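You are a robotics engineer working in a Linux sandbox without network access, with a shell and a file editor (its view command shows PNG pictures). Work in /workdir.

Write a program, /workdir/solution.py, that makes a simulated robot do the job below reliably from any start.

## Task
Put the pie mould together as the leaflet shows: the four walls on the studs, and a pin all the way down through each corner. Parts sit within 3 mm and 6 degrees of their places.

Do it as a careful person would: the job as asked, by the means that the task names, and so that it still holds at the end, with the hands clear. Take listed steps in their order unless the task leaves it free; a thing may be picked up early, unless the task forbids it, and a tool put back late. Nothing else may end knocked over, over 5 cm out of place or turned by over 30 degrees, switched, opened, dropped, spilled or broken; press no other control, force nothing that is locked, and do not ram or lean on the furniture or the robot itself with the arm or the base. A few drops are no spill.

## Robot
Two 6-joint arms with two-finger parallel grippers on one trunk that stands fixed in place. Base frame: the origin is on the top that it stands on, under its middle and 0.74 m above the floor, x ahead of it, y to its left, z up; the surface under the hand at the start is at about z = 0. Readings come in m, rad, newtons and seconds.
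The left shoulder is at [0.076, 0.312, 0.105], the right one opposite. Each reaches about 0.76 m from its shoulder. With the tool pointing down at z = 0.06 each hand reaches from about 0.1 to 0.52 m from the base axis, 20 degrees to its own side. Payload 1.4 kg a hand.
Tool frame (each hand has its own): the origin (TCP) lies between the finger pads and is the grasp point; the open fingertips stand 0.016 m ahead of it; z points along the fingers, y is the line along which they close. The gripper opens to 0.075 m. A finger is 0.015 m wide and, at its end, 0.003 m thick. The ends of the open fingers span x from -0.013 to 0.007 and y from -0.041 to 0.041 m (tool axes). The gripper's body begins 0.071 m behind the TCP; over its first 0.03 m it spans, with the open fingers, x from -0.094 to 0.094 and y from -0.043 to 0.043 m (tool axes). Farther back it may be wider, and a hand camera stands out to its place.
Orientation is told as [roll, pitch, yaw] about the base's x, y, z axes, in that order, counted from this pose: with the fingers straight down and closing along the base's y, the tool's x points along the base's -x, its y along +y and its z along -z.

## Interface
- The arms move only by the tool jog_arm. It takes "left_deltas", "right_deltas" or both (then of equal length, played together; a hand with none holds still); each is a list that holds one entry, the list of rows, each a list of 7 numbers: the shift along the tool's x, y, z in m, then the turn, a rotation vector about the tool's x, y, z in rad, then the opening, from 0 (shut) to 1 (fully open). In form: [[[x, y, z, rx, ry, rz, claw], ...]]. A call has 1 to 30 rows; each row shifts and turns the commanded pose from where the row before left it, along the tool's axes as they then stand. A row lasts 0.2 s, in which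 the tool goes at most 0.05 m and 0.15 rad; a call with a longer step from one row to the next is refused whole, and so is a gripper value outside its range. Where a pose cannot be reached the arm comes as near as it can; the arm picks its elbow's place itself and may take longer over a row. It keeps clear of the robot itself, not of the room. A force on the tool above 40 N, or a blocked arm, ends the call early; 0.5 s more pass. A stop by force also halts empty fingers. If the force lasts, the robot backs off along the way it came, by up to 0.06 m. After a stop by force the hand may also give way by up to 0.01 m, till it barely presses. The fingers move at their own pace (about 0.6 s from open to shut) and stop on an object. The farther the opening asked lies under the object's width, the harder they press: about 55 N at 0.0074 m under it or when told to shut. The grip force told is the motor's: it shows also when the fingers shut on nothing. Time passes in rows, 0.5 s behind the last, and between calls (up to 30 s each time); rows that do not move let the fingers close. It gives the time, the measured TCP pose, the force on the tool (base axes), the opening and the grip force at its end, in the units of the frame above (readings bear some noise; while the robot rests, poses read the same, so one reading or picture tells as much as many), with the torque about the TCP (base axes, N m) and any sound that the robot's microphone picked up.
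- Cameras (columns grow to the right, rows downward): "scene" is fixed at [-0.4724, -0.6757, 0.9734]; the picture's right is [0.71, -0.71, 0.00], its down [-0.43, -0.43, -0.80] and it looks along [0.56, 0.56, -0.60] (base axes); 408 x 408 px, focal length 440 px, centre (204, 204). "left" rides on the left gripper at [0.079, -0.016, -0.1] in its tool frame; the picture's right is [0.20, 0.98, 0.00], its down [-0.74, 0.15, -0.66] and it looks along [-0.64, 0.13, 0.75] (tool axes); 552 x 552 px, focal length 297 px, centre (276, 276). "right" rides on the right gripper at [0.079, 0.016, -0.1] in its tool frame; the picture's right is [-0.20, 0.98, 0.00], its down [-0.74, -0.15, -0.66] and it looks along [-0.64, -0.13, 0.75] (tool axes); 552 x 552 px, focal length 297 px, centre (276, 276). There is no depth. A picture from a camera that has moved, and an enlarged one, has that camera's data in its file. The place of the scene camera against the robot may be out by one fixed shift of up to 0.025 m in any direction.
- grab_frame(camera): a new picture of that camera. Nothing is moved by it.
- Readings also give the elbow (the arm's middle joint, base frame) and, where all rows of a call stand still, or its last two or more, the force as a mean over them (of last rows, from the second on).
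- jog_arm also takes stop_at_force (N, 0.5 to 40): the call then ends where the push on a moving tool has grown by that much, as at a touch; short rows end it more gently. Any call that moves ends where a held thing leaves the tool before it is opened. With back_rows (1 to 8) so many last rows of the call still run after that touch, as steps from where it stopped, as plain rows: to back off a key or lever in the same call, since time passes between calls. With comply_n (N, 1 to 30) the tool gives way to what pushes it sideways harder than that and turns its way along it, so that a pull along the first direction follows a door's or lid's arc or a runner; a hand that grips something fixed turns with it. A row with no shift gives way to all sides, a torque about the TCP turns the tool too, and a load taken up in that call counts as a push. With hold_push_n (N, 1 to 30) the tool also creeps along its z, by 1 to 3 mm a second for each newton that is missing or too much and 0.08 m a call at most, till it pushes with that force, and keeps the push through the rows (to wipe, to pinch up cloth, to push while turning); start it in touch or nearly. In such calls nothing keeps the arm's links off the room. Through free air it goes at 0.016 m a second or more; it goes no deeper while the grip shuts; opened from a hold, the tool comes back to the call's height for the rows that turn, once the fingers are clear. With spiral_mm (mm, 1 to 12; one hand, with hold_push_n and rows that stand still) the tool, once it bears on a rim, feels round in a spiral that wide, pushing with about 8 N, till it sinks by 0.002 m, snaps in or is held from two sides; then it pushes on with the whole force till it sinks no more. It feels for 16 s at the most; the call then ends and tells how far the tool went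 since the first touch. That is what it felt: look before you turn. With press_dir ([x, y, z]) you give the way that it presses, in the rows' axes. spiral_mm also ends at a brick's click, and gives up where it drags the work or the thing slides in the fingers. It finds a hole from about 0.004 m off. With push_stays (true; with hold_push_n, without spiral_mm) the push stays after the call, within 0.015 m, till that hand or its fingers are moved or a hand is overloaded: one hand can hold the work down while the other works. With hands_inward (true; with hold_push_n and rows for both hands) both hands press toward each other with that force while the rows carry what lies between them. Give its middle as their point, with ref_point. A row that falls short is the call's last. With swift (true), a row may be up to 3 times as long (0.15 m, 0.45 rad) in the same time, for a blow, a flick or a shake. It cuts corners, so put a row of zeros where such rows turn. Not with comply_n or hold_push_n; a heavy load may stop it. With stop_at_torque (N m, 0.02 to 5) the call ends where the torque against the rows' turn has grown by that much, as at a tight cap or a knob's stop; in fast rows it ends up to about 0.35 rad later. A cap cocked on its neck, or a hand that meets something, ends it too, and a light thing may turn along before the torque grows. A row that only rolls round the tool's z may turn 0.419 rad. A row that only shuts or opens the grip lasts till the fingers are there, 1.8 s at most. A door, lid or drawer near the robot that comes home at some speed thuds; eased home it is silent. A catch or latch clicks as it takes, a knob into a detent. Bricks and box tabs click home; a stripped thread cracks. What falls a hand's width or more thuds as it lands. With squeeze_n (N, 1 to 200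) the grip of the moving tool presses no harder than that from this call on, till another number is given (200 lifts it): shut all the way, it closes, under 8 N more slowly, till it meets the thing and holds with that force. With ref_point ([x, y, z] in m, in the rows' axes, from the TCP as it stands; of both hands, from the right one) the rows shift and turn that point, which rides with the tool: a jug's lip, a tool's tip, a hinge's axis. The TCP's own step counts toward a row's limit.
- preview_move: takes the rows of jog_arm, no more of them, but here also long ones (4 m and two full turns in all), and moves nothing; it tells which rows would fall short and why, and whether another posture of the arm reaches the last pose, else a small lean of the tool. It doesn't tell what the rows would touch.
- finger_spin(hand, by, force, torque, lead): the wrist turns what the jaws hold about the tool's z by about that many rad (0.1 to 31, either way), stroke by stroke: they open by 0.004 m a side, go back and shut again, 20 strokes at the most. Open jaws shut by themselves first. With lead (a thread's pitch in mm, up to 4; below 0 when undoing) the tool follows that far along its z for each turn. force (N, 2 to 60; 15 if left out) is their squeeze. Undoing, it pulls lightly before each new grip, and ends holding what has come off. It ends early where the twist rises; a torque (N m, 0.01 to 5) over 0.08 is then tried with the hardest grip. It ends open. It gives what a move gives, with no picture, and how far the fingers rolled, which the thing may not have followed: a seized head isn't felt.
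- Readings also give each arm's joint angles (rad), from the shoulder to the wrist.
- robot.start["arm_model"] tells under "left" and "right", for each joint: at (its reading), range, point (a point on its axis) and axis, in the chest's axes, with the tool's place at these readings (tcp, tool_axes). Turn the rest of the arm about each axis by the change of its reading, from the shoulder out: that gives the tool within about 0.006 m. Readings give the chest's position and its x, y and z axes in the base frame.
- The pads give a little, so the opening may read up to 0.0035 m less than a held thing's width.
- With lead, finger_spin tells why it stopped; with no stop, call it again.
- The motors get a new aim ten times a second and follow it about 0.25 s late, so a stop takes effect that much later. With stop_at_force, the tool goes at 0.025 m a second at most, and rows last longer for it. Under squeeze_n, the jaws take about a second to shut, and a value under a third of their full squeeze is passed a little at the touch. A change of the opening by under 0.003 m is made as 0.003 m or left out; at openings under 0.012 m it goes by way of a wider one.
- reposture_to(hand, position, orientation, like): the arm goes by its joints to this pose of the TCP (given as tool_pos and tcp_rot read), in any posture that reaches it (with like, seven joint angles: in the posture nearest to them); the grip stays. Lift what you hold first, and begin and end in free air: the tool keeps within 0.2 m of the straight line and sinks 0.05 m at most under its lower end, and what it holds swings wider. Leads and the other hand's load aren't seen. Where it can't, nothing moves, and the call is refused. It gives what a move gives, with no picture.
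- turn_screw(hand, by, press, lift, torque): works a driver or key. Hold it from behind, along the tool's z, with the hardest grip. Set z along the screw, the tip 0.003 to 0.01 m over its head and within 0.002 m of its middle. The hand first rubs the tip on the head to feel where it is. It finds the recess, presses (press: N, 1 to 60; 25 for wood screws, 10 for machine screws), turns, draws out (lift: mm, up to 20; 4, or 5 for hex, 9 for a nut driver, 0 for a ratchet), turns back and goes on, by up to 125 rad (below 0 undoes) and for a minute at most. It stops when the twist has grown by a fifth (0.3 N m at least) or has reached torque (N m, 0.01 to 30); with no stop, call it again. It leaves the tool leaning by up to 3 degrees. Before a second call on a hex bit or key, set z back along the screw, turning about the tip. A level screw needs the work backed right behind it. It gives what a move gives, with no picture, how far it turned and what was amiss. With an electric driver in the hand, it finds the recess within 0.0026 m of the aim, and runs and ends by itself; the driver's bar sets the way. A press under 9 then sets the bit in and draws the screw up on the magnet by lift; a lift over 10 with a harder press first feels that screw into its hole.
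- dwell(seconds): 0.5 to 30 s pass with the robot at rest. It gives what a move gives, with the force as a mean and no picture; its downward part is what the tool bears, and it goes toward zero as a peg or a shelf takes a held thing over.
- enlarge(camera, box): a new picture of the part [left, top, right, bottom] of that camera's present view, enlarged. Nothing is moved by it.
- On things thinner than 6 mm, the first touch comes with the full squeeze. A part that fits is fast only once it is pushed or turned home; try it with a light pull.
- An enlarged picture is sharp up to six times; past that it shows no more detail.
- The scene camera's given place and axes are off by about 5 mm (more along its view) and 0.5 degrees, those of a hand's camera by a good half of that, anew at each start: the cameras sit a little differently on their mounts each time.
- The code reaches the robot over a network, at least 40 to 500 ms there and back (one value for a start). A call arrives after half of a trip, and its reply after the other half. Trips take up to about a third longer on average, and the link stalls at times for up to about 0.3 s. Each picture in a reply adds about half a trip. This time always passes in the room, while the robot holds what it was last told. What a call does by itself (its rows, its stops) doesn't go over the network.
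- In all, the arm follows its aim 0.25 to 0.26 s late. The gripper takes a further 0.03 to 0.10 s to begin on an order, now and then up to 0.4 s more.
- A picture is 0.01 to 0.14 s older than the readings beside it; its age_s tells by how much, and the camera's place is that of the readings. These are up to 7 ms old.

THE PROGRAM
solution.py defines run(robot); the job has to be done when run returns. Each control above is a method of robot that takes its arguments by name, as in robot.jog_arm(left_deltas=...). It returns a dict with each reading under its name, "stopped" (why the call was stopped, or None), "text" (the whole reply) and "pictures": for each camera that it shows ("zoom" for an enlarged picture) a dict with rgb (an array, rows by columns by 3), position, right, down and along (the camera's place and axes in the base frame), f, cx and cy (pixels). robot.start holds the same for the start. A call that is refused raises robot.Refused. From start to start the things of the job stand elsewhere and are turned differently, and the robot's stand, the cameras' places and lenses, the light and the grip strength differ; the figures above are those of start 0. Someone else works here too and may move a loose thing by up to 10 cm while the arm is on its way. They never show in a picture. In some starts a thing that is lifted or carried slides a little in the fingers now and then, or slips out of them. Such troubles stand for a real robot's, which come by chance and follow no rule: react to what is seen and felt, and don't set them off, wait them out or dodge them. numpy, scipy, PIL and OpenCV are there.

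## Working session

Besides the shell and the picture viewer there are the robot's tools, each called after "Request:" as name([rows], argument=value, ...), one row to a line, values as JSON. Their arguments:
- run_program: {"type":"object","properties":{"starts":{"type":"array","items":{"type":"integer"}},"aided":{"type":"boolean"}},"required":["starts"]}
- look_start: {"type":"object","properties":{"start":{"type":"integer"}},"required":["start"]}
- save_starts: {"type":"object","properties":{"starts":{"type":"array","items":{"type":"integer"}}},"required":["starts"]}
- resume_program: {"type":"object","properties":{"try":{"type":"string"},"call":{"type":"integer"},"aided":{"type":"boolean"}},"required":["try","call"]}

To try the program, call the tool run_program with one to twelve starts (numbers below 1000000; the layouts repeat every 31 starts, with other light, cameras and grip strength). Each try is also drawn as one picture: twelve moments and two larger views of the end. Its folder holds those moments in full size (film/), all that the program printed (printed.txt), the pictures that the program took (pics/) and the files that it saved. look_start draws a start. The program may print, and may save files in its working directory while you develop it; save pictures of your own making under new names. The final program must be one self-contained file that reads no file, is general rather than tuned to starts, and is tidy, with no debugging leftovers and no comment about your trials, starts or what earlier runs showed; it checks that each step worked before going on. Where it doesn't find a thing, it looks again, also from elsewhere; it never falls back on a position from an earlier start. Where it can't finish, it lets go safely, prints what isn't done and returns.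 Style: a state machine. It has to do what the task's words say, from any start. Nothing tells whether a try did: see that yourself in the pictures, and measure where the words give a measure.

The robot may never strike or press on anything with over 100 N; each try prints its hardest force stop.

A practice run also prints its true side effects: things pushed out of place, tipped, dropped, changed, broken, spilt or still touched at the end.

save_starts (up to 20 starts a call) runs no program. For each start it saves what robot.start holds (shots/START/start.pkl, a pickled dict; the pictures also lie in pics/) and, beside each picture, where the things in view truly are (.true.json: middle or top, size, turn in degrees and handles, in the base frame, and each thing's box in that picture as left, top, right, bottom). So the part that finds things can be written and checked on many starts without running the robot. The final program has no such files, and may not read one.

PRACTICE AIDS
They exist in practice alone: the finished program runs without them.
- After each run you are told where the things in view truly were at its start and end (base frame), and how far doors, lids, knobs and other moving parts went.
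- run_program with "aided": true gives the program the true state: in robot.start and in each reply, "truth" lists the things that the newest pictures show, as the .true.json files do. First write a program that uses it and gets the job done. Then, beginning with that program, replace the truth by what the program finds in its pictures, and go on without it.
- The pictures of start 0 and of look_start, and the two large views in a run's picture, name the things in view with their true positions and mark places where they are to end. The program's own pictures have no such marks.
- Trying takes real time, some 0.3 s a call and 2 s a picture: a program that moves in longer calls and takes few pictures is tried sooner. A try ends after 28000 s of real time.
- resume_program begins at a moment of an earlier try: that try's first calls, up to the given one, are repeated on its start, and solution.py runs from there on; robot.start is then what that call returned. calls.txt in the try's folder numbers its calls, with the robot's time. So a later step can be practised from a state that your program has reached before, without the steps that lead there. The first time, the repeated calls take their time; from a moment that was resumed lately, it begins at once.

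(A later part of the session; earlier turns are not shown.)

Request:
run_program(starts=[195,196,198,211,212,213,214,215,1001,5003,77777,123456])

```text
start 195: the program ran to its end; ended at 763 s after 368 calls; force stops 0; side effects: none; picture: runs/035_start195/film.png
truly, at the start (base frame, m): mould floor middle [0.341, 0.126, 0.009], turned 10.0 degrees; long mould wall middle [0.355, 0.395, 0.043], turned 81.0 degrees; short mould wall middle [0.312, 0.203, 0.014], turned 172.0 degrees; mould pin middle [0.276, 0.414, 0.051], turned -93.0 degrees; mould pin middle [0.238, 0.466, 0.051], turned -93.0 degrees; long mould wall middle [0.197, -0.143, 0.043], turned -137.0 degrees; short mould wall middle [0.35, -0.122, 0.022], turned -168.0 degrees; dark mould parts board middle [0.322, -0.249, 0.021], turned -79.0 degrees; pale mould parts board middle [0.313, 0.375, 0.021], turned -93.0 degrees; mould leaflet middle [0.647, 0.387, 0.133], turned -94.0 degrees; press leaflet middle [0.135, -0.319, -0.179], turned 180.0 degrees
truly, at the end (base frame, m): mould floor middle [0.341, 0.126, 0.009], turned 10.0 degrees; long mould wall middle [0.334, 0.17, 0.037], turned -170.0 degrees; short mould wall middle [0.44, 0.144, 0.037], turned 100.0 degrees; mould pin middle [0.432, 0.186, 0.053], turned -169.0 degrees; mould pin middle [0.236, 0.152, 0.053], turned -170.0 degrees; long mould wall middle [0.35, 0.083, 0.037], turned 10.0 degrees; short mould wall middle [0.242, 0.109, 0.037], turned -80.0 degrees; mould pin middle [0.252, 0.067, 0.053], turned 10.0 degrees; mould pin middle [0.447, 0.102, 0.053], turned 10.0 degrees; pale mould parts board middle [0.313, 0.375, 0.021], turned -93.0 degrees; dark mould parts board middle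 [0.322, -0.249, 0.021], turned -79.0 degrees; press leaflet middle [0.135, -0.319, -0.179], turned 180.0 degrees
truly, parts that move: blue gift box right inner wall turns from 90 (shut) to 0 (open) degrees: 0 at the start, 0 to 0 on the way, 0 at the end; blue gift box right outer wall turns from 90 (shut) to 0 (open) degrees: -0 at the start, -0 to -0 on the way, -0 at the end; blue gift box right front ear turns from 90 (shut) to 0 (open) degrees: -0 at the start, -0 to -0 on the way, -0 at the end
The pie mould is put together.

start 196: the program ran to its end; ended at 581 s after 310 calls; force stops 0; side effects: none; picture: runs/035_start196/film.png
truly, at the start (base frame, m): mould floor middle [0.362, -0.016, 0.009], turned -2.0 degrees; long mould wall middle [0.237, 0.425, 0.038], turned -163.0 degrees; short mould wall middle [0.22, 0.138, 0.043], turned -13.0 degrees; mould pin middle [0.267, 0.3, 0.051], turned -89.0 degrees; mould pin middle [0.225, 0.349, 0.051], turned -89.0 degrees; long mould wall middle [0.158, -0.219, 0.01], turned 89.0 degrees; short mould wall middle [0.334, -0.235, 0.043], turned 120.0 degrees; mould pin middle [0.319, -0.378, 0.051], turned -83.0 degrees; mould pin middle [0.285, -0.432, 0.051], turned -83.0 degrees; dark mould parts board middle [0.354, -0.339, 0.021], turned -83.0 degrees; pale mould parts board middle [0.308, 0.265, 0.021], turned -89.0 degrees; mould leaflet middle [0.595, 0.28, 0.133], turned -92.0 degrees
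truly, at the end (base frame, m): mould floor middle [0.362, -0.016, 0.009], turned -2.0 degrees; long mould wall middle [0.363, 0.029, 0.037], turned 179.0 degrees; short mould wall middle [0.262, -0.013, 0.037], turned -91.0 degrees; mould pin middle [0.262, -0.057, 0.053], turned 178.0 degrees; mould pin middle [0.264, 0.03, 0.053], turned 178.0 degrees; long mould wall middle [0.361, -0.06, 0.037], turned -1.0 degrees; short mould wall middle [0.461, -0.018, 0.037], turned 89.0 degrees; mould pin middle [0.461, 0.025, 0.053], turned -1.0 degrees; mould pin middle [0.46, -0.061, 0.053], turned -1.0 degrees; dark mould parts board middle [0.354, -0.339, 0.021], turned -83.0 degrees; pale mould parts board middle [0.308, 0.265, 0.021], turned -89.0 degrees
The pie mould is put together.

start 198: the program ran to its end; ended at 776 s after 314 calls; force stops 0; side effects: none; picture: runs/035_start198/film.png
truly, at the start (base frame, m): mould floor middle [0.312, -0.123, 0.009], turned 178.0 degrees; long mould wall middle [0.331, 0.287, 0.043], turned 109.0 degrees; short mould wall middle [0.427, 0.189, 0.043], turned 110.0 degrees; mould pin middle [0.228, 0.308, 0.051], turned -88.0 degrees; long mould wall middle [0.368, -0.387, 0.043], turned -99.0 degrees; short mould wall middle [0.173, -0.428, 0.043], turned 102.0 degrees; mould pin middle [0.273, -0.405, 0.051], turned -99.0 degrees; mould pin middle [0.225, -0.448, 0.051], turned -99.0 degrees; pale mould parts board middle [0.311, 0.224, 0.021], turned -88.0 degrees; dark mould parts board middle [0.318, -0.378, 0.021], turned -99.0 degrees; mould leaflet middle [0.619, 0.254, 0.133], turned -101.0 degrees; almond sweet box middle [0.23, 0.193, -0.291], turned -177.0 degrees
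truly, at the end (base frame, m): mould floor middle [0.312, -0.123, 0.009], turned 178.0 degrees; long mould wall middle [0.314, -0.08, 0.037], turned 178.0 degrees; short mould wall middle [0.412, -0.127, 0.037], turned 87.0 degrees; mould pin middle [0.413, -0.085, 0.053], turned 178.0 degrees; mould pin middle [0.216, -0.079, 0.053], turned 178.0 degrees; long mould wall middle [0.311, -0.168, 0.037], turned -2.0 degrees; short mould wall middle [0.213, -0.121, 0.037], turned -92.0 degrees; mould pin middle [0.212, -0.164, 0.053], turned -1.0 degrees; mould pin middle [0.409, -0.17, 0.053], turned -3.0 degrees; dark mould parts board middle [0.318, -0.378, 0.021], turned -99.0 degrees; pale mould parts board middle [0.311, 0.224, 0.021], turned -88.0 degrees; press leaflet middle [0.135, -0.469, -0.179], turned 180.0 degrees
Setback in fetch: the fingers missed the pin.
The pie mould is put together.

start 211: the program ran to its end; ended at 863 s after 380 calls; force stops 0; side effects: none; picture: runs/035_start211/film.png
truly, at the start (base frame, m): mould floor middle [0.393, 0.095, 0.009], turned 88.0 degrees; long mould wall middle [0.347, 0.378, 0.043], turned -88.0 degrees; short mould wall middle [0.279, 0.235, 0.019], turned -172.0 degrees; mould pin middle [0.212, 0.458, 0.051], turned -88.0 degrees; long mould wall middle [0.454, -0.269, 0.043], turned 98.0 degrees; short mould wall middle [0.289, -0.139, 0.043], turned 86.0 degrees; mould pin middle [0.399, -0.278, 0.051], turned -78.0 degrees; mould pin middle [0.371, -0.335, 0.051], turned -78.0 degrees; dark mould parts board middle [0.431, -0.236, 0.021], turned -78.0 degrees; pale mould parts board middle [0.296, 0.376, 0.021], turned -88.0 degrees; mould leaflet middle [0.594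, 0.34, 0.133], turned -90.0 degrees
truly, at the end (base frame, m): mould floor middle [0.393, 0.095, 0.009], turned 88.0 degrees; long mould wall middle [0.438, 0.093, 0.037], turned 88.0 degrees; short mould wall middle [0.397, 0.195, 0.037], turned 176.0 degrees; mould pin middle [0.44, 0.191, 0.053], turned 87.0 degrees; mould pin middle [0.432, -0.006, 0.053], turned 87.0 degrees; long mould wall middle [0.348, 0.097, 0.037], turned -92.0 degrees; short mould wall middle [0.389, -0.005, 0.037], turned -2.0 degrees; mould pin middle [0.346, -0.002, 0.053], turned 88.0 degrees; mould pin middle [0.354, 0.196, 0.053], turned 88.0 degrees; pale mould parts board middle [0.296, 0.376, 0.021], turned -88.0 degrees; dark mould parts board middle [0.431, -0.236, 0.021], turned -78.0 degrees; mould leaflet middle [0.594, 0.34, 0.133], turned -90.0 degrees
The pie mould is put together.

start 212: the program ran to its end; ended at 1923 s after 766 calls; force stops 0; side effects: none; picture: runs/035_start212/film.png
truly, at the start (base frame, m): mould floor middle [0.214, -0.018, 0.009], turned 4.0 degrees; long mould wall middle [0.436, 0.266, 0.043], turned 70.0 degrees; short mould wall middle [0.429, 0.129, 0.031], turned 176.0 degrees; mould pin middle [0.27, 0.311, 0.051], turned -90.0 degrees; mould pin middle [0.23, 0.361, 0.051], turned -90.0 degrees; long mould wall middle [0.413, -0.437, 0.043], turned 103.0 degrees; short mould wall middle [0.46, -0.21, 0.043], turned 52.0 degrees; mould pin middle [0.314, -0.354, 0.051], turned -90.0 degrees; mould pin middle [0.274, -0.405, 0.051], turned -90.0 degrees; dark mould parts board middle [0.354, -0.321, 0.021], turned -90.0 degrees; pale mould parts board middle [0.31, 0.275, 0.021], turned -90.0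 degrees; mould leaflet middle [0.635, 0.309, 0.133], turned -81.0 degrees
truly, at the end (base frame, m): mould floor middle [0.214, -0.018, 0.009], turned 4.0 degrees; long mould wall middle [0.217, -0.063, 0.037], turned 4.0 degrees; short mould wall middle [0.114, -0.024, 0.037], turned -87.0 degrees; mould pin middle [0.118, -0.068, 0.053], turned 5.0 degrees; mould pin middle [0.309, 0.032, 0.053], turned -176.0 degrees; long mould wall middle [0.211, 0.026, 0.037], turned -176.0 degrees; short mould wall middle [0.314, -0.011, 0.037], turned 94.0 degrees; mould pin middle [0.113, 0.018, 0.053], turned 0.0 degrees; mould pin middle [0.316, -0.054, 0.053], turned 4.0 degrees; dark mould parts board middle [0.354, -0.32, 0.021], turned -90.0 degrees; pale mould parts board middle [0.31, 0.275, 0.021], turned -90.0 degrees
Setback in fetch: the long wall is not where it was.
Setback in fetch: the long wall is not where it was.
Setback in fetch: the long wall is not where it was.
Setback in fetch: the long wall is not where it was.
Setback in fetch: the long wall is not where it was.
Setback in fetch: the long wall is not where it was.
Setback in fetch: the long wall is not where it was.
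Setback in fetch: the long wall is not where it was.
Setback in fetch: the long wall is not where it was.
Setback in fetch: the long wall is not where it was.
Setback in fetch: the long wall is not where it was.
Setback in lower: the pin does not go down.
The pie mould is put together.

start 213: the program ran to its end; ended at 894 s after 420 calls; force stops 0; side effects: none; picture: runs/035_start213/film.png
truly, at the start (base frame, m): mould floor middle [0.392, -0.058, 0.009], turned 173.0 degrees; long mould wall middle [0.353, 0.274, 0.043], turned -92.0 degrees; short mould wall middle [0.223, 0.156, 0.022], turned 2.0 degrees; long mould wall middle [0.423, -0.246, 0.043], turned 147.0 degrees; short mould wall middle [0.14, -0.397, 0.01], turned 88.0 degrees; mould pin middle [0.288, -0.367, 0.051], turned -95.0 degrees; mould pin middle [0.243, -0.413, 0.051], turned -95.0 degrees; dark mould parts board middle [0.331, -0.337, 0.021], turned -95.0 degrees; pale mould parts board middle [0.302, 0.276, 0.021], turned -92.0 degrees; mould leaflet middle [0.632, 0.248, 0.133], turned -89.0 degrees
truly, at the end (base frame, m): mould floor middle [0.392, -0.058, 0.009], turned 173.0 degrees; long mould wall middle [0.387, -0.102, 0.037], turned -7.0 degrees; short mould wall middle [0.292, -0.045, 0.037], turned -97.0 degrees; mould pin middle [0.495, -0.028, 0.053], turned 173.0 degrees; mould pin middle [0.299, -0.002, 0.053], turned 173.0 degrees; long mould wall middle [0.397, -0.013, 0.037], turned 173.0 degrees; short mould wall middle [0.492, -0.07, 0.037], turned 83.0 degrees; mould pin middle [0.485, -0.113, 0.053], turned -7.0 degrees; mould pin middle [0.288, -0.088, 0.053], turned -8.0 degrees; dark mould parts board middle [0.331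, -0.337, 0.021], turned -95.0 degrees; pale mould parts board middle [0.302, 0.276, 0.021], turned -92.0 degrees; press leaflet middle [0.135, -0.419, -0.179], turned 180.0 degrees
The pie mould is put together.

start 214: the program ran to its end; ended at 1049 s after 515 calls; force stops 0; side effects: none; picture: runs/035_start214/film.png
truly, at the start (base frame, m): mould floor middle [0.265, 0.067, 0.009], turned -58.0 degrees; long mould wall middle [0.283, 0.584, 0.01], turned -27.0 degrees; short mould wall middle [0.425, 0.366, 0.022], turned -42.0 degrees; mould pin middle [0.264, 0.416, 0.051], turned -94.0 degrees; mould pin middle [0.228, 0.469, 0.051], turned -94.0 degrees; long mould wall middle [0.497, -0.076, 0.004], turned 113.0 degrees; short mould wall middle [0.422, -0.3, 0.043], turned -155.0 degrees; mould pin middle [0.281, -0.284, 0.051], turned -84.0 degrees; mould pin middle [0.246, -0.337, 0.051], turned -84.0 degrees; dark mould parts board middle [0.318, -0.246, 0.021], turned -84.0 degrees; pale mould parts board middle [0.303, 0.378, 0.021], turned -94.0 degrees; mould leaflet middle [0.684, 0.37, 0.133], turned -91.0 degrees; press leaflet middle [0.135, -0.319, -0.179], turned 180.0 degrees
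truly, at the end (base frame, m): mould floor middle [0.265, 0.067, 0.009], turned -58.0 degrees; long mould wall middle [0.303, 0.09, 0.037], turned 122.0 degrees; short mould wall middle [0.317, -0.018, 0.037], turned 31.0 degrees; mould pin middle [0.353, 0.006, 0.053], turned 122.0 degrees; mould pin middle [0.25, 0.173, 0.053], turned 121.0 degrees; long mould wall middle [0.227, 0.044, 0.037], turned -59.0 degrees; short mould wall middle [0.213, 0.152, 0.037], turned -149.0 degrees; mould pin middle [0.279, -0.039, 0.053], turned 122.0 degrees; mould pin middle [0.176, 0.13, 0.053], turned 122.0 degrees; pale mould parts board middle [0.303, 0.378, 0.021], turned -94.0 degrees; dark mould parts board middle [0.318, -0.246, 0.021], turned -84.0 degrees
Setback in line_up: the right hand is held back.
Setback in line_up: the right hand is held back.
Setback in line_up: the right hand is held back.
Setback in line_up: the right hand is held back.
Setback in inspect: the long wall does not sit in its place.
The pie mould is put together.

start 215: the program ran to its end; ended at 656 s after 328 calls; force stops 0; side effects: none; picture: runs/035_start215/film.png
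truly, at the start (base frame, m): mould floor middle [0.336, -0.01, 0.009], turned 29.0 degrees; long mould wall middle [0.361, 0.275, 0.043], turned -90.0 degrees; short mould wall middle [0.31, 0.232, 0.043], turned -67.0 degrees; mould pin middle [0.27, 0.311, 0.051], turned -90.0 degrees; mould pin middle [0.23, 0.361, 0.051], turned -90.0 degrees; long mould wall middle [0.374, -0.364, 0.043], turned 102.0 degrees; mould pin middle [0.297, -0.393, 0.051], turned -77.0 degrees; pale mould parts board middle [0.31, 0.275, 0.021], turned -90.0 degrees; dark mould parts board middle [0.329, -0.351, 0.021], turned -77.0 degrees; mould leaflet middle [0.637, 0.279, 0.133], turned -80.0 degrees
truly, at the end (base frame, m): mould floor middle [0.336, -0.01, 0.009], turned 29.0 degrees; long mould wall middle [0.314, 0.029, 0.037], turned -151.0 degrees; short mould wall middle [0.249, -0.058, 0.037], turned -61.0 degrees; mould pin middle [0.229, -0.019, 0.053], turned 29.0 degrees; mould pin middle [0.401, 0.076, 0.053], turned -151.0 degrees; long mould wall middle [0.357, -0.049, 0.037], turned 29.0 degrees; short mould wall middle [0.424, 0.039, 0.037], turned 119.0 degrees; mould pin middle [0.443, 0.0, 0.053], turned 29.0 degrees; mould pin middle [0.27, -0.096, 0.053], turned 29.0 degrees; dark mould parts board middle [0.329, -0.351, 0.021], turned -77.0 degrees; pale mould parts board middle [0.31, 0.275, 0.021], turned -90.0 degrees
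The pie mould is put together.

start 1001: the program ran to its end; ended at 935 s after 464 calls; force stops 0; side effects: none; picture: runs/035_start1001/film.png
truly, at the start (base frame, m): mould floor middle [0.341, 0.126, 0.009], turned 10.0 degrees; long mould wall middle [0.355, 0.395, 0.043], turned 81.0 degrees; short mould wall middle [0.312, 0.203, 0.014], turned 172.0 degrees; mould pin middle [0.276, 0.414, 0.051], turned -93.0 degrees; mould pin middle [0.238, 0.466, 0.051], turned -93.0 degrees; long mould wall middle [0.197, -0.143, 0.043], turned -137.0 degrees; short mould wall middle [0.35, -0.122, 0.022], turned -168.0 degrees; dark mould parts board middle [0.322, -0.249, 0.021], turned -79.0 degrees; pale mould parts board middle [0.313, 0.375, 0.021], turned -93.0 degrees; mould leaflet middle [0.647, 0.387, 0.133], turned -94.0 degrees
truly, at the end (base frame, m): mould floor middle [0.341, 0.126, 0.009], turned 10.0 degrees; long mould wall middle [0.333, 0.171, 0.037], turned -170.0 degrees; short mould wall middle [0.439, 0.145, 0.037], turned 100.0 degrees; mould pin middle [0.431, 0.187, 0.053], turned -169.0 degrees; mould pin middle [0.236, 0.153, 0.053], turned -170.0 degrees; long mould wall middle [0.349, 0.083, 0.037], turned 10.0 degrees; short mould wall middle [0.242, 0.109, 0.037], turned -80.0 degrees; mould pin middle [0.251, 0.068, 0.053], turned 10.0 degrees; mould pin middle [0.446, 0.102, 0.053], turned 10.0 degrees; pale mould parts board middle [0.313, 0.375, 0.021], turned -93.0 degrees; dark mould parts board middle [0.322, -0.249, 0.021], turned -79.0 degrees
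Setback in fetch: stopped in row 7 (left hand): the held thing left the tool; the commanded pose is now the measured one.
Setback in recover: the long wall is not where it was.
Setback in fetch: stopped in row 6 (left hand): the held thing left the tool; the commanded pose is now the measured one.
Setback in recover: the long wall is not where it was.
The pie mould is put together.

start 5003: the program ran to its end; ended at 631 s after 300 calls; force stops 0; side effects: none; picture: runs/035_start5003/film.png
truly, at the start (base frame, m): mould floor middle [0.312, -0.123, 0.009], turned 178.0 degrees; long mould wall middle [0.331, 0.287, 0.043], turned 109.0 degrees; short mould wall middle [0.427, 0.189, 0.043], turned 110.0 degrees; mould pin middle [0.27, 0.259, 0.051], turned -88.0 degrees; mould pin middle [0.228, 0.308, 0.051], turned -88.0 degrees; long mould wall middle [0.368, -0.387, 0.043], turned -99.0 degrees; short mould wall middle [0.173, -0.428, 0.043], turned 102.0 degrees; mould pin middle [0.273, -0.405, 0.051], turned -99.0 degrees; mould pin middle [0.225, -0.448, 0.051], turned -99.0 degrees; pale mould parts board middle [0.311, 0.224, 0.021], turned -88.0 degrees; dark mould parts board middle [0.318, -0.378, 0.021], turned -99.0 degrees; mould leaflet middle [0.619, 0.254, 0.133], turned -101.0 degrees
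truly, at the end (base frame, m): mould floor middle [0.312, -0.123, 0.009], turned 178.0 degrees; long mould wall middle [0.314, -0.079, 0.037], turned 178.0 degrees; short mould wall middle [0.412, -0.127, 0.037], turned 88.0 degrees; mould pin middle [0.413, -0.085, 0.053], turned 179.0 degrees; mould pin middle [0.215, -0.078, 0.053], turned 178.0 degrees; long mould wall middle [0.311, -0.168, 0.037], turned -2.0 degrees; short mould wall middle [0.212, -0.121, 0.037], turned -92.0 degrees; mould pin middle [0.212, -0.164, 0.053], turned -1.0 degrees; mould pin middle [0.41, -0.17, 0.053], turned -2.0 degrees; dark mould parts board middle [0.318, -0.378, 0.021], turned -99.0 degrees; pale mould parts board middle [0.311, 0.224, 0.021], turned -88.0 degrees
The pie mould is put together.

start 77777: the program ran to its end; ended at 820 s after 360 calls; force stops 0; side effects: none; picture: runs/035_start77777/film.png
truly, at the start (base frame, m): mould floor middle [0.336, -0.01, 0.009], turned 29.0 degrees; long mould wall middle [0.361, 0.275, 0.043], turned -90.0 degrees; short mould wall middle [0.31, 0.232, 0.043], turned -67.0 degrees; mould pin middle [0.27, 0.311, 0.051], turned -90.0 degrees; mould pin middle [0.23, 0.361, 0.051], turned -90.0 degrees; long mould wall middle [0.374, -0.364, 0.043], turned 102.0 degrees; mould pin middle [0.297, -0.393, 0.051], turned -77.0 degrees; pale mould parts board middle [0.31, 0.275, 0.021], turned -90.0 degrees; dark mould parts board middle [0.329, -0.351, 0.021], turned -77.0 degrees; mould leaflet middle [0.637, 0.279, 0.133], turned -80.0 degrees
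truly, at the end (base frame, m): mould floor middle [0.336, -0.01, 0.009], turned 29.0 degrees; long mould wall middle [0.358, -0.048, 0.037], turned 29.0 degrees; short mould wall middle [0.249, -0.059, 0.037], turned -61.0 degrees; mould pin middle [0.229, -0.02, 0.053], turned -151.0 degrees; mould pin middle [0.402, 0.076, 0.053], turned -151.0 degrees; long mould wall middle [0.315, 0.03, 0.037], turned -151.0 degrees; short mould wall middle [0.423, 0.04, 0.037], turned 119.0 degrees; mould pin middle [0.444, 0.001, 0.053], turned 29.0 degrees; mould pin middle [0.272, -0.095, 0.053], turned 30.0 degrees; dark mould parts board middle [0.329, -0.351, 0.021], turned -77.0 degrees; pale mould parts board middle [0.31, 0.275, 0.021], turned -90.0 degrees; press leaflet middle [0.135, -0.419, -0.179], turned 180.0 degrees
Setback in fetch: stopped in row 8 (left hand): the held thing left the tool; the commanded pose is now the measured one.
Setback in recover: the short wall is not where it was.
The pie mould is put together.

start 123456: the program ran to its end; ended at 735 s after 348 calls; force stops 0; side effects: none; picture: runs/035_start123456/film.png
truly, at the start (base frame, m): mould floor middle [0.203, -0.04, 0.009], turned -87.0 degrees; long mould wall middle [0.308, 0.272, 0.022], turned 82.0 degrees; mould pin middle [0.269, 0.31, 0.051], turned -90.0 degrees; long mould wall middle [0.39, -0.209, 0.043], turned -111.0 degrees; short mould wall middle [0.27, -0.217, 0.043], turned -169.0 degrees; mould pin middle [0.3, -0.354, 0.051], turned -98.0 degrees; dark mould parts board middle [0.344, -0.326, 0.021], turned -98.0 degrees; pale mould parts board middle [0.31, 0.275, 0.021], turned -90.0 degrees; mould leaflet middle [0.587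, 0.315, 0.133], turned -88.0 degrees
truly, at the end (base frame, m): mould floor middle [0.203, -0.04, 0.009], turned -87.0 degrees; long mould wall middle [0.248, -0.039, 0.037], turned 93.0 degrees; short mould wall middle [0.207, -0.141, 0.037], turned 3.0 degrees; mould pin middle [0.241, 0.06, 0.053], turned 93.0 degrees; mould pin middle [0.155, 0.056, 0.053], turned 92.0 degrees; long mould wall middle [0.158, -0.043, 0.037], turned -87.0 degrees; short mould wall middle [0.198, 0.06, 0.037], turned -177.0 degrees; mould pin middle [0.25, -0.138, 0.053], turned 92.0 degrees; mould pin middle [0.164, -0.141, 0.053], turned 93.0 degrees; dark mould parts board middle [0.344, -0.326, 0.021], turned -98.0 degrees; pale mould parts board middle [0.31, 0.275, 0.021], turned -90.0 degrees; press leaflet middle [0.135, -0.419, -0.179], turned 180.0 degrees; mould leaflet middle [0.587, 0.315, 0.133], turned -88.0 degrees
Setback in lower: the long wall does not go down.
The pie mould is put together.
```

```bash
cd /workdir; sed -n 1,75p runs/035_start212/log.txt | cut -c1-170
```

```text
   0.0 SURVEY
  36.0    found floor0 [ 0.209 -0.014  0.007] yaw -176 tilt 0 None on None
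  36.0    found parts board1 [ 0.348 -0.32   0.02 ] yaw -0 tilt -0 None on None
  36.0    found parts board2 [0.307 0.279 0.021] yaw -0 tilt 0 None on None
  36.0    found leaflet3 [0.624 0.311 0.128] yaw 9 tilt 0 None on None
  36.0    found short4 [0.426 0.134 0.032] yaw -4 tilt -0 None on None
  36.0    found short5 [ 0.457 -0.208  0.043] yaw -129 tilt 0 None on None
  36.0    found long6 [ 0.409 -0.436  0.044] yaw -77 tilt 0 None on None
  36.0    found long7 [0.426 0.272 0.045] yaw 70 tilt -14 None on None
  36.0    found pin8 [ 0.268 -0.405  0.051] yaw 89 tilt 0 None on parts board1
  36.0    found pin9 [ 0.308 -0.355  0.051] yaw 92 tilt 0 None on parts board1
  36.0    found pin10 [0.227 0.365 0.053] yaw 90 tilt -0 None on parts board2
  36.0    found pin11 [0.267 0.314 0.053] yaw 87 tilt -0 None on parts board2
  36.0 INSPECT
  36.0 FETCH long6 right slot 1 cost 0.4 grip[0.0 0.4 52.2 0.0 180.0 0.0] 0.034
  36.0    route r 1 [-0.76  0.01  1.89  0.82 -0.65 -0.76]
  68.6    v14 r x1.0 long6 q0.50 n190 d[-0.6 1.1 -0.1 0.9 1.2 1.4] 
  68.6   grasp right long6 grip[0.0 0.4 52.2 0.0 180.0 0.0] 0.034 up
  68.6    route r 1 [-0.48  0.44  1.34  1.29  0.    0.79]
  74.7    v15 r x1.0 long6 q0.74 n247 d[0.1 -2.5 -0.6 -0.6 -0.5 -0.9] 
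  77.0    glide r miss [-0.7  0.6  0.1] 0.2deg F [-1.  0. -0.]
  79.4    glide r miss [-1.9  0.9 -0.8] 0.3deg F [-2.  1. -2.]
  80.8    glide r miss [-0.4  0.3  0.2] 0.4deg F [ 0.  1. -1.]
  82.4    grip r 0 -> 0.0026 53.7
  84.8    glide r miss [ 0.1  0.3 -4.3] 0.5deg F [-5.  3. -4.]
  84.8    v16 r x1.0 long6 q0.75 n137 d[0.7 0.5 -1.8 0.1 -0.0 -0.1] hold[-0.6 0.2 1.5 -0.1 0.0 0.0]
  84.8 LINE_UP long6 right slot 1 cost 0.4 grip[0.0 0.4 52.2 0.0 180.0 0.0] 0.034
  84.8    route r 2 [1.06 0.4  1.3  1.37 0.   0.94]
  92.0    v17 r x1.0 floor0 q0.86 n173 d[2.2 -0.1 1.8 -0.2 -0.5 -0.0] 
  92.0    v17 r x1.0 long6 q0.58 n135 d[-0.3 0.0 0.2 -0.1 0.3 0.1] hold[-0.6 0.3 1.5 -0.0 0.2 -0.0]
  94.8    glide r miss [ 0.5 -1.8 -7.3] 0.9deg F [ 0.  1. -2.]
  96.3    glide r miss [ 1.3  0.1 -2. ] 0.5deg F [-1. -2. -3.]
  97.9    glide r miss [-0.4 -1.1  0.8] 0.2deg F [-1. -2. -3.]
  99.3    glide r miss [0.8 1.1 0.5] 0.5deg F [-0.  0. -1.]
 100.7    glide r miss [-0.   0.1  0.2] 0.1deg F [ 1.  1. -2.]
 100.7    route l 1 [-0.08 -0.64  2.71  0.56  1.11 -0.65]
 105.6    v18 l x2.1 floor0 q0.46 n117 d[2.0 -0.4 -0.1 0.3 -0.1 -0.1] 
 105.6    v18 l x2.1 long6 q0.72 n221 d[-0.2 -0.0 2.9 -0.1 0.2 -0.1] hold[-0.9 0.3 0.2 0.1 0.4 -0.0]
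 105.6    v19 r x1.0 floor0 q0.81 n152 d[0.1 0.2 1.1 -0.1 -0.1 -0.1] 
 105.6    v19 r x1.0 long6 q0.76 n132 d[-0.0 0.4 0.1 0.2 0.2 0.1] hold[-0.9 0.4 -0.5 0.1 0.6 -0.0]
 105.6 LOWER
 110.3    glide r miss [-1.4 -0.8  3.7] 0.1deg F [ 0. -2. -2.]
 110.3    v20 l x2.1 floor0 q0.48 n119 d[-0.3 0.1 -0.6 -0.2 0.1 0.1] 
 110.3    v20 l x2.1 long6 q0.59 n231 d[0.6 -0.7 0.4 -0.2 -0.1 -0.2] hold[-1.2 0.4 -0.9 0.1 0.4 -0.0]
 110.3    v21 r x1.0 floor0 q0.77 n150 d[0.7 0.4 0.2 -0.3 0.1 0.0] 
 110.3    v21 r x1.0 long6 q0.80 n127 d[0.3 0.3 0.2 0.1 -0.2 0.2] hold[-0.9 0.4 -1.2 0.1 0.4 -0.0]
 110.3    berth long6 1 -0.5 -1.0 1.4 0.1 -0.2 -0.0
 114.1    grip r 0.02 -> 0.0198 0.1
 116.5    glide r miss [-0.7  1.6  4. ] 0.7deg F [1. 1. 1.]
 116.5 CHECK
 116.5    v22 l x1.4 floor0 q0.48 n209 d[0.6 -0.6 1.1 0.7 -0.2 0.0] 
 116.5    sits v22 long6 True q0.60 n277 d[-0.5 -1.8 1.0 -0.7 -0.1 -0.2] spin 180
 116.5 FETCH long7 left slot 0 cost 0.7 grip[0.0 0.4 52.2 180.0 0.0 0.0] 0.034
 116.5    route r 1 [-0.8  -0.5   1.85  1.45 -0.   -0.  ]
 122.7    route l 1 [-0.18 -0.4   2.31  0.44 -0.14 -0.02]
 126.7    v23 l x1.0 long7 q0.36 n332 UNSEEN d[-0.7 -4.5 -2.4 4.6 0.2 -0.7] 
 126.7    route l 1 [-0.11 -0.21  2.17  0.6   0.17  1.2 ]
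 132.3    v24 l x1.0 long7 q0.30 n297 UNSEEN d[0.3 -2.1 0.1 -1.2 -0.0 -0.5] 
 132.3    route l 1 [-0.15 -0.19  1.7   1.23  0.06  0.93]
 136.1    v25 l x1.7 long7 q0.26 n294 UNSEEN d[-1.6 -1.6 2.2 -2.3 -1.5 0.5] 
 136.1 PRINT Setback in fetch: the long wall is not where it was.
 136.1 RECOVER
 136.1 SURVEY
 136.1    route l 1 [ 0.8  -0.5   1.85  1.45  0.    0.  ]
 176.9    found floor0 [ 0.21  -0.014  0.008] yaw -176 tilt 0 None on None
 176.9    found parts board1 [ 0.348 -0.319  0.02 ] yaw -0 tilt -0 None on None
 176.9    found parts board2 [0.308 0.28  0.021] yaw -0 tilt 0 None on None
 176.9    found leaflet3 [0.624 0.311 0.128] yaw 9 tilt 0 None on None
 176.9    found short4 [0.426 0.134 0.032] yaw -4 tilt -0 None on None
 176.9    found short5 [ 0.457 -0.208  0.043] yaw -129 tilt 0 None on None
 176.9    found long6 [0.207 0.031 0.038] yaw 4 tilt -0 1 on floor0
 176.9    found pin8 [ 0.268 -0.404  0.051] yaw 89 tilt 0 None on parts board1
 176.9    found pin9 [ 0.308 -0.354  0.051] yaw 92 tilt 0 None on parts board1
 176.9    found pin10 [0.228 0.365 0.053] yaw 90 tilt 0 None on parts board2
 176.9    found pin11 [0.268 0.315 0.053] yaw 86 tilt 0 None on parts board2
```

```bash
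cd /workdir; n=$(grep -n "held back" runs/035_start214/log.txt | head -1 | cut -d: -f1); sed -n $((n-32)),$((n+95))p runs/035_start214/log.txt | cut -c1-170
```

```text
 317.3    route l 1 [ 0.8  -0.5   1.85  1.45  0.    0.  ]
 323.4    route r 1 [ 0.05 -0.19  2.12  0.55  0.03 -0.19]
 327.4    v49 r x1.6 short5 q0.65 n224 d[0.3 -0.5 1.0 -0.1 -0.2 -0.4] 
 327.4   grasp right short5 grip[-8.0 0.4 53.5 0.0 150.0 0.0] 0.034 up
 327.4    route r 1 [-0.15 -0.01  1.93  0.78 -0.3  -0.49]
 330.4    v50 r x1.0 short5 q0.67 n197 d[0.1 0.8 -0.2 0.1 -0.1 0.1] 
 332.0    glide r miss [-0.1  0.8  0. ] 0.1deg F [-0. -0.  0.]
 334.2    glide r miss [-0.4  0.5  0.7] 0.2deg F [ 1.  1. -2.]
 335.4    grip r 0 -> 0.0024 54.1
 337.5    glide r miss [-3.3  0.2 -2.4] 1.0deg F [-2.  1. -2.]
 337.5    v51 r x1.4 short5 q0.75 n119 d[0.8 0.3 -0.7 -0.3 -0.3 0.1] hold[-0.1 0.5 0.9 0.2 -0.3 -0.2]
 337.5 LINE_UP short5 right slot 1 cost 0.8 grip[-8.0 0.4 53.5 0.0 150.0 0.0] 0.034
 337.5    route r 2 [1.3  0.55 1.06 1.14 0.3  0.7 ]
 344.3    v52 r x1.0 floor0 q0.70 n418 d[0.5 0.7 -0.2 -0.4 -0.0 -0.4] 
 344.3    v52 r x1.0 short5 q0.69 n117 d[0.1 -0.0 -0.2 0.0 0.1 -0.0] hold[-0.3 0.4 1.2 0.1 -0.1 -0.2]
 346.3    glide r miss [-0.9 -1.  -5.5] 1.5deg F [2. 7. 1.]
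 347.5    glide r miss [ 0.3 -1.6 -4.5] 0.5deg F [1. 2. 0.]
 348.6    glide r miss [ 0.6 -0.4 -1.1] 0.1deg F [ 0.  3. -0.]
 350.0    glide r miss [ 0.6 -1.1 -0.4] 0.3deg F [ 1.  2. -1.]
 350.0    route l 2 [ 0.23  0.28  1.83  1.39  0.6  -1.  ]
 356.1    v53 l x2.1 floor0 q0.60 n313 d[0.2 2.9 1.7 0.6 -0.2 -0.4] 
 356.1    v53 l x2.1 short5 q0.77 n131 d[-0.4 0.3 0.4 0.1 0.5 0.1] hold[-0.3 0.4 1.2 0.1 0.4 -0.2]
 356.1    v54 r x1.6 floor0 q0.63 n228 d[-0.2 -0.4 0.5 -0.1 0.1 -0.3] 
 356.1    v54 r x1.6 short5 q0.69 n119 d[0.4 0.0 0.1 -0.1 -0.5 0.1] hold[-0.3 0.4 1.3 0.1 -0.2 -0.2]
 358.8    glide r miss [-0.5 -0.8  1. ] 0.2deg F [1. 2. 0.]
 358.8    v55 l x2.0 floor0 q0.63 n341 d[0.1 0.2 -0.1 0.1 -0.2 -0.2] 
 358.8    v55 l x2.0 short5 q0.76 n133 d[0.0 -0.5 -0.1 0.1 0.5 -0.0] hold[-0.5 0.4 1.6 0.2 0.2 -0.2]
 358.8    v56 r x1.6 floor0 q0.63 n224 d[-0.1 0.3 -0.2 0.1 0.2 -0.2] 
 358.8    v56 r x1.6 short5 q0.69 n118 d[0.2 0.1 0.1 -0.0 -0.4 0.1] hold[-0.4 0.4 1.7 0.1 -0.2 -0.2]
 361.6    glide r miss [ 1.8  3.9 12.7] 2.0deg F [-1. -1.  2.]
 362.8    glide r miss [ 1.8  4.1 11.8] 2.1deg F [0. 1. 5.]
 364.1    glide r miss [0.3 0.  0.7] 0.1deg F [ 0. -0. -0.]
 364.1 PRINT Setback in line_up: the right hand is held back.
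 364.1 RECOVER
 364.1    route l 2 [ 0.8  -0.5   1.85  1.45  0.    0.  ]
 370.4    glide r miss [ 0.6 -1.5 -2.9] 0.9deg F [-0. -2. -3.]
 370.4    v57 r x1.4 short5 q0.72 n120 d[-0.3 0.2 0.1 -0.3 0.1 0.1] hold[-0.3 0.4 1.5 0.1 -0.1 -0.2]
 370.4 LINE_UP short5 right slot 1 cost 0.8 grip[-8.0 0.4 53.5 0.0 150.0 0.0] 0.034
 370.4    route r 1 [1.3  0.55 1.07 1.13 0.31 0.71]
 371.9    v58 r x1.0 floor0 q0.45 n423 d[0.1 -0.6 -0.8 0.2 0.2 -0.4] 
 371.9    v58 r x1.0 short5 q0.68 n118 d[0.1 0.0 -0.0 0.1 0.0 -0.0] hold[-0.3 0.3 1.6 0.1 -0.1 -0.2]
 374.9    glide r miss [ 0.5 -3.8 -7.7] 1.6deg F [ 0.  2. -0.]
 376.1    glide r miss [ 0.1 -0.2 -1. ] 0.3deg F [-1. -8. -4.]
 377.5    glide r miss [-0.3  0.7 -0.4] 0.2deg F [1. 2. 0.]
 377.5    route l 2 [ 0.48  0.19  1.93  1.43  0.74 -1.1 ]
 383.4    v59 l x2.6 floor0 q0.60 n330 d[-0.5 2.4 1.6 0.6 0.2 0.2] 
 383.4    v59 l x2.6 short5 q0.75 n167 d[0.1 0.6 -0.7 -0.1 0.3 -0.2] hold[-0.4 0.4 1.8 0.2 0.2 -0.1]
 383.4    v60 r x1.6 floor0 q0.38 n222 UNSEEN d[0.0 -0.9 -0.2 0.0 0.2 -0.3] 
 383.4    v60 r x1.6 short5 q0.70 n119 d[0.2 0.0 0.2 -0.0 -0.3 0.1] hold[-0.4 0.4 1.7 0.2 -0.1 -0.2]
 387.3    glide r miss [-1.6  3.9 14. ] 1.9deg F [-1. -0.  3.]
 388.7    glide r miss [-0.9  4.4 13.4] 2.1deg F [-1. -3.  4.]
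 390.0    glide r miss [-0.1  0.5  0.9] 0.4deg F [1. 2. 2.]
 390.0 PRINT Setback in line_up: the right hand is held back.
 390.0 RECOVER
 390.0    route l 1 [ 0.8  -0.5   1.85  1.45  0.    0.  ]
 395.8    glide r miss [-0.8 -3.1 -3.6] 0.8deg F [-1. -3. -3.]
 395.8    v61 r x1.4 short5 q0.73 n119 d[-0.1 0.2 0.1 -0.3 0.0 0.1] hold[-0.3 0.4 1.6 0.1 -0.1 -0.2]
 395.8 LINE_UP short5 right slot 1 cost 0.8 grip[-8.0 0.4 53.5 0.0 150.0 0.0] 0.034
 395.8    route r 1 [1.3  0.55 1.07 1.13 0.31 0.71]
 397.2    v62 r x1.0 floor0 q0.41 n430 UNSEEN d[0.6 0.2 -0.2 0.5 -0.1 -0.3] 
 397.2    v62 r x1.0 short5 q0.68 n118 d[-0.1 0.0 -0.0 0.1 0.0 -0.1] hold[-0.3 0.3 1.6 0.1 -0.0 -0.2]
 400.2    glide r miss [-0.9 -3.  -6.1] 1.4deg F [-0. -1. -2.]
 401.4    glide r miss [-0.1 -0.  -3.8] 0.3deg F [-1. -6. -4.]
 402.7    glide r miss [-0.  -1.1 -1.9] 0.5deg F [-2. -9. -4.]
 403.9    glide r miss [ 0.7  0.4 -0.4] 0.1deg F [-0. -1. -0.]
 403.9    route l 1 [0.16 0.15 2.01 1.41 0.66 1.09]
 409.9    v63 l x2.1 floor0 q0.49 n411 d[0.2 0.8 0.9 0.1 -0.1 0.0] 
 409.9    v63 l x2.1 short5 q0.65 n214 d[-0.9 0.3 -0.3 -0.1 0.8 0.0] hold[-0.3 0.4 1.6 0.2 0.6 -0.2]
 409.9    v64 r x1.6 floor0 q0.37 n221 UNSEEN d[0.1 -0.4 -0.3 0.3 -0.2 -0.2] 
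 409.9    v64 r x1.6 short5 q0.69 n119 d[0.7 0.0 0.2 -0.0 -0.7 0.0] hold[-0.4 0.4 1.6 0.2 -0.0 -0.2]
 414.6    glide r miss [-1.5  3.9 13.4] 1.8deg F [-0.  2.  3.]
 415.8    glide r miss [-1.   4.2 12.7] 1.8deg F [-2. -4.  3.]
 417.1    glide r miss [-0.1  0.3  0.8] 0.3deg F [-0.  1.  2.]
 417.1 PRINT Setback in line_up: the right hand is held back.
 417.1 RECOVER
 417.1    route l 1 [ 0.8  -0.5   1.85  1.45  0.    0.  ]
 423.6    glide r miss [-0.  -1.3 -4.9] 1.2deg F [-2. -6. -4.]
 423.6    v65 r x1.4 short5 q0.71 n120 d[-0.0 0.2 0.0 -0.2 -0.0 0.1] hold[-0.3 0.3 1.6 0.1 -0.1 -0.2]
 423.6 LINE_UP short5 right slot 1 cost 0.8 grip[-8.0 0.4 53.5 0.0 150.0 0.0] 0.034
 423.6    route r 1 [1.3  0.55 1.07 1.13 0.31 0.71]
 424.9    v66 r x1.0 floor0 q0.38 n425 UNSEEN d[0.8 0.6 -0.5 0.4 -0.1 -0.3] 
 424.9    v66 r x1.0 short5 q0.68 n118 d[-0.1 -0.0 -0.0 -0.0 0.1 -0.0] hold[-0.3 0.3 1.6 0.1 0.0 -0.2]
 428.0    glide r miss [-0.1 -2.9 -8.9] 1.5deg F [ 1.  1. -0.]
 429.2    glide r miss [0.8 0.3 0.7] 0.2deg F [ 0. -1. -2.]
 430.5    glide r miss [ 1.  -1.7 -0.8] 0.4deg F [-0. -6. -2.]
 431.7    glide r miss [-0.   1.   1.9] 0.3deg F [-0.  2.  1.]
 432.9    glide r miss [ 0.1 -0.6  0.6] 0.2deg F [-2. -8. -3.]
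 432.9    route l 1 [ 0.19 -0.06  2.1   1.21  0.62  0.89]
 438.2    v67 l x1.8 floor0 q0.49 n414 d[0.1 1.0 0.6 0.0 0.0 -0.1] 
 438.2    v67 l x1.8 short5 q0.65 n200 d[-0.1 -0.4 -0.1 -0.3 0.7 0.1] hold[-0.5 0.4 1.7 0.2 0.6 -0.2]
 438.2    v68 r x1.6 floor0 q0.37 n226 UNSEEN d[-0.2 -0.5 -0.3 0.2 -0.0 -0.4] 
 438.2    v68 r x1.6 short5 q0.67 n120 d[0.5 -0.0 0.2 -0.1 -0.7 0.0] hold[-0.5 0.4 1.7 0.2 0.0 -0.2]
 443.1    glide r miss [-1.3  4.  13. ] 1.6deg F [1. 2. 4.]
 444.3    glide r miss [-1.3  4.1 12.7] 2.1deg F [-1. -1.  5.]
 445.7    glide r miss [0.  0.  0.7] 0.3deg F [-1.  2.  2.]
 445.7 PRINT Setback in line_up: the right hand is held back.
 445.7 RECOVER
 445.7    route l 1 [ 0.8  -0.5   1.85  1.45  0.    0.  ]
 451.5    glide r miss [-0.6 -2.6 -2.9] 0.9deg F [-1. -2. -3.]
 451.5 SET_ASIDE short5 right slot 1 cost 0.8 grip[-8.0 0.4 53.5 0.0 150.0 0.0] 0.034
 451.5    route r 2 [ 1.09 -0.07  1.88  0.87 -0.29 -0.44]
 477.1    glide r miss [-0.8 -2.5 -3.2] 1.0deg F [-1. -1. -2.]
 478.3    glide r miss [ 0.6  0.2 -1.2] 0.4deg F [ 1.  0. -0.]
 478.3    route l 1 [-0.25 -0.03  2.11  1.26  1.12  0.85]
 484.0    v69 l x2.3 floor0 q0.30 n103 UNSEEN d[0.7 0.6 0.2 0.1 -0.2 0.1] 
 484.0    v69 l x2.3 short5 q0.72 n127 d[-2.1 1.4 0.9 0.2 0.6 0.3] hold[-0.0 0.2 0.5 -0.1 0.6 -0.2]
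 484.0    v70 r x1.0 floor0 q0.25 n393 UNSEEN d[0.4 0.1 0.4 1.2 -0.4 0.2] 
 484.0    v70 r x1.0 short5 q0.75 n118 d[1.6 -0.0 -0.6 -0.2 -0.7 -0.1] hold[-0.4 0.3 1.4 0.1 -0.1 -0.2]
 487.7    glide r miss [ 0.3 -1.4 -1.7] 0.5deg F [-2. -1. -2.]
 488.9    glide r miss [ 0.4 -0.9 -0.5] 0.3deg F [ 0.  1. -0.]
 490.0    glide r miss [-0.2 -0.4 -0.8] 0.2deg F [ 1.  1. -1.]
 492.0    glide r miss [ 0.1 -1.9 -0.5] 0.4deg F [-1. -1. -2.]
 494.2    glide r miss [0.8 0.5 3.1] 0.4deg F [-2. -1. -0.]
 494.2    berth short5 None 97.1 -88.0 -6.7 0.0 0.0 -118.9
 495.4    grip r 0.023 -> 0.0235 0.0
 497.5    glide r miss [0.7 2.6 2.7] 0.8deg F [1. 2. 1.]
 497.5 INSPECT
 497.5    route r 1 [-0.8  -0.5   1.85  1.45 -0.   -0.  ]
 501.8    route l 1 [-0.06  0.43  1.73  1.45  0.91  0.35]
 505.3    v71 l x1.0 floor0 q0.52 n577 d[0.6 -1.3 -0.1 -0.1 -0.1 0.4] 
 505.3    sits v71 long4 False q0.31 n128 d[-2.5 -2.4 1.0 3.4 2.8 -0.4] spin 0
 505.3    sits v71 long6 True q0.66 n219 d[-0.7 0.3 0.8 0.1 0.1 -0.1] spin 180
 505.3    route l 1 [ 0.8  -0.5   1.85  1.45  0.    0.  ]
 510.2    route r 1 [ 0.29  0.01  2.06  0.89 -1.06 -0.49]
 515.5    v72 r x1.7 floor0 q0.29 n546 UNSEEN d[0.8 -0.4 1.2 0.9 -0.5 0.1] 
 515.5    sits v72 long4 False q0.46 n268 d[0.3 -4.2 2.0 5.3 -0.0 -0.1] spin 0
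 515.5    route r 1 [-0.8  -0.5   1.85  1.45 -0.   -0.  ]
 521.5    route l 1 [-0.29  0.14  1.95  1.32  0.92  0.79]
```

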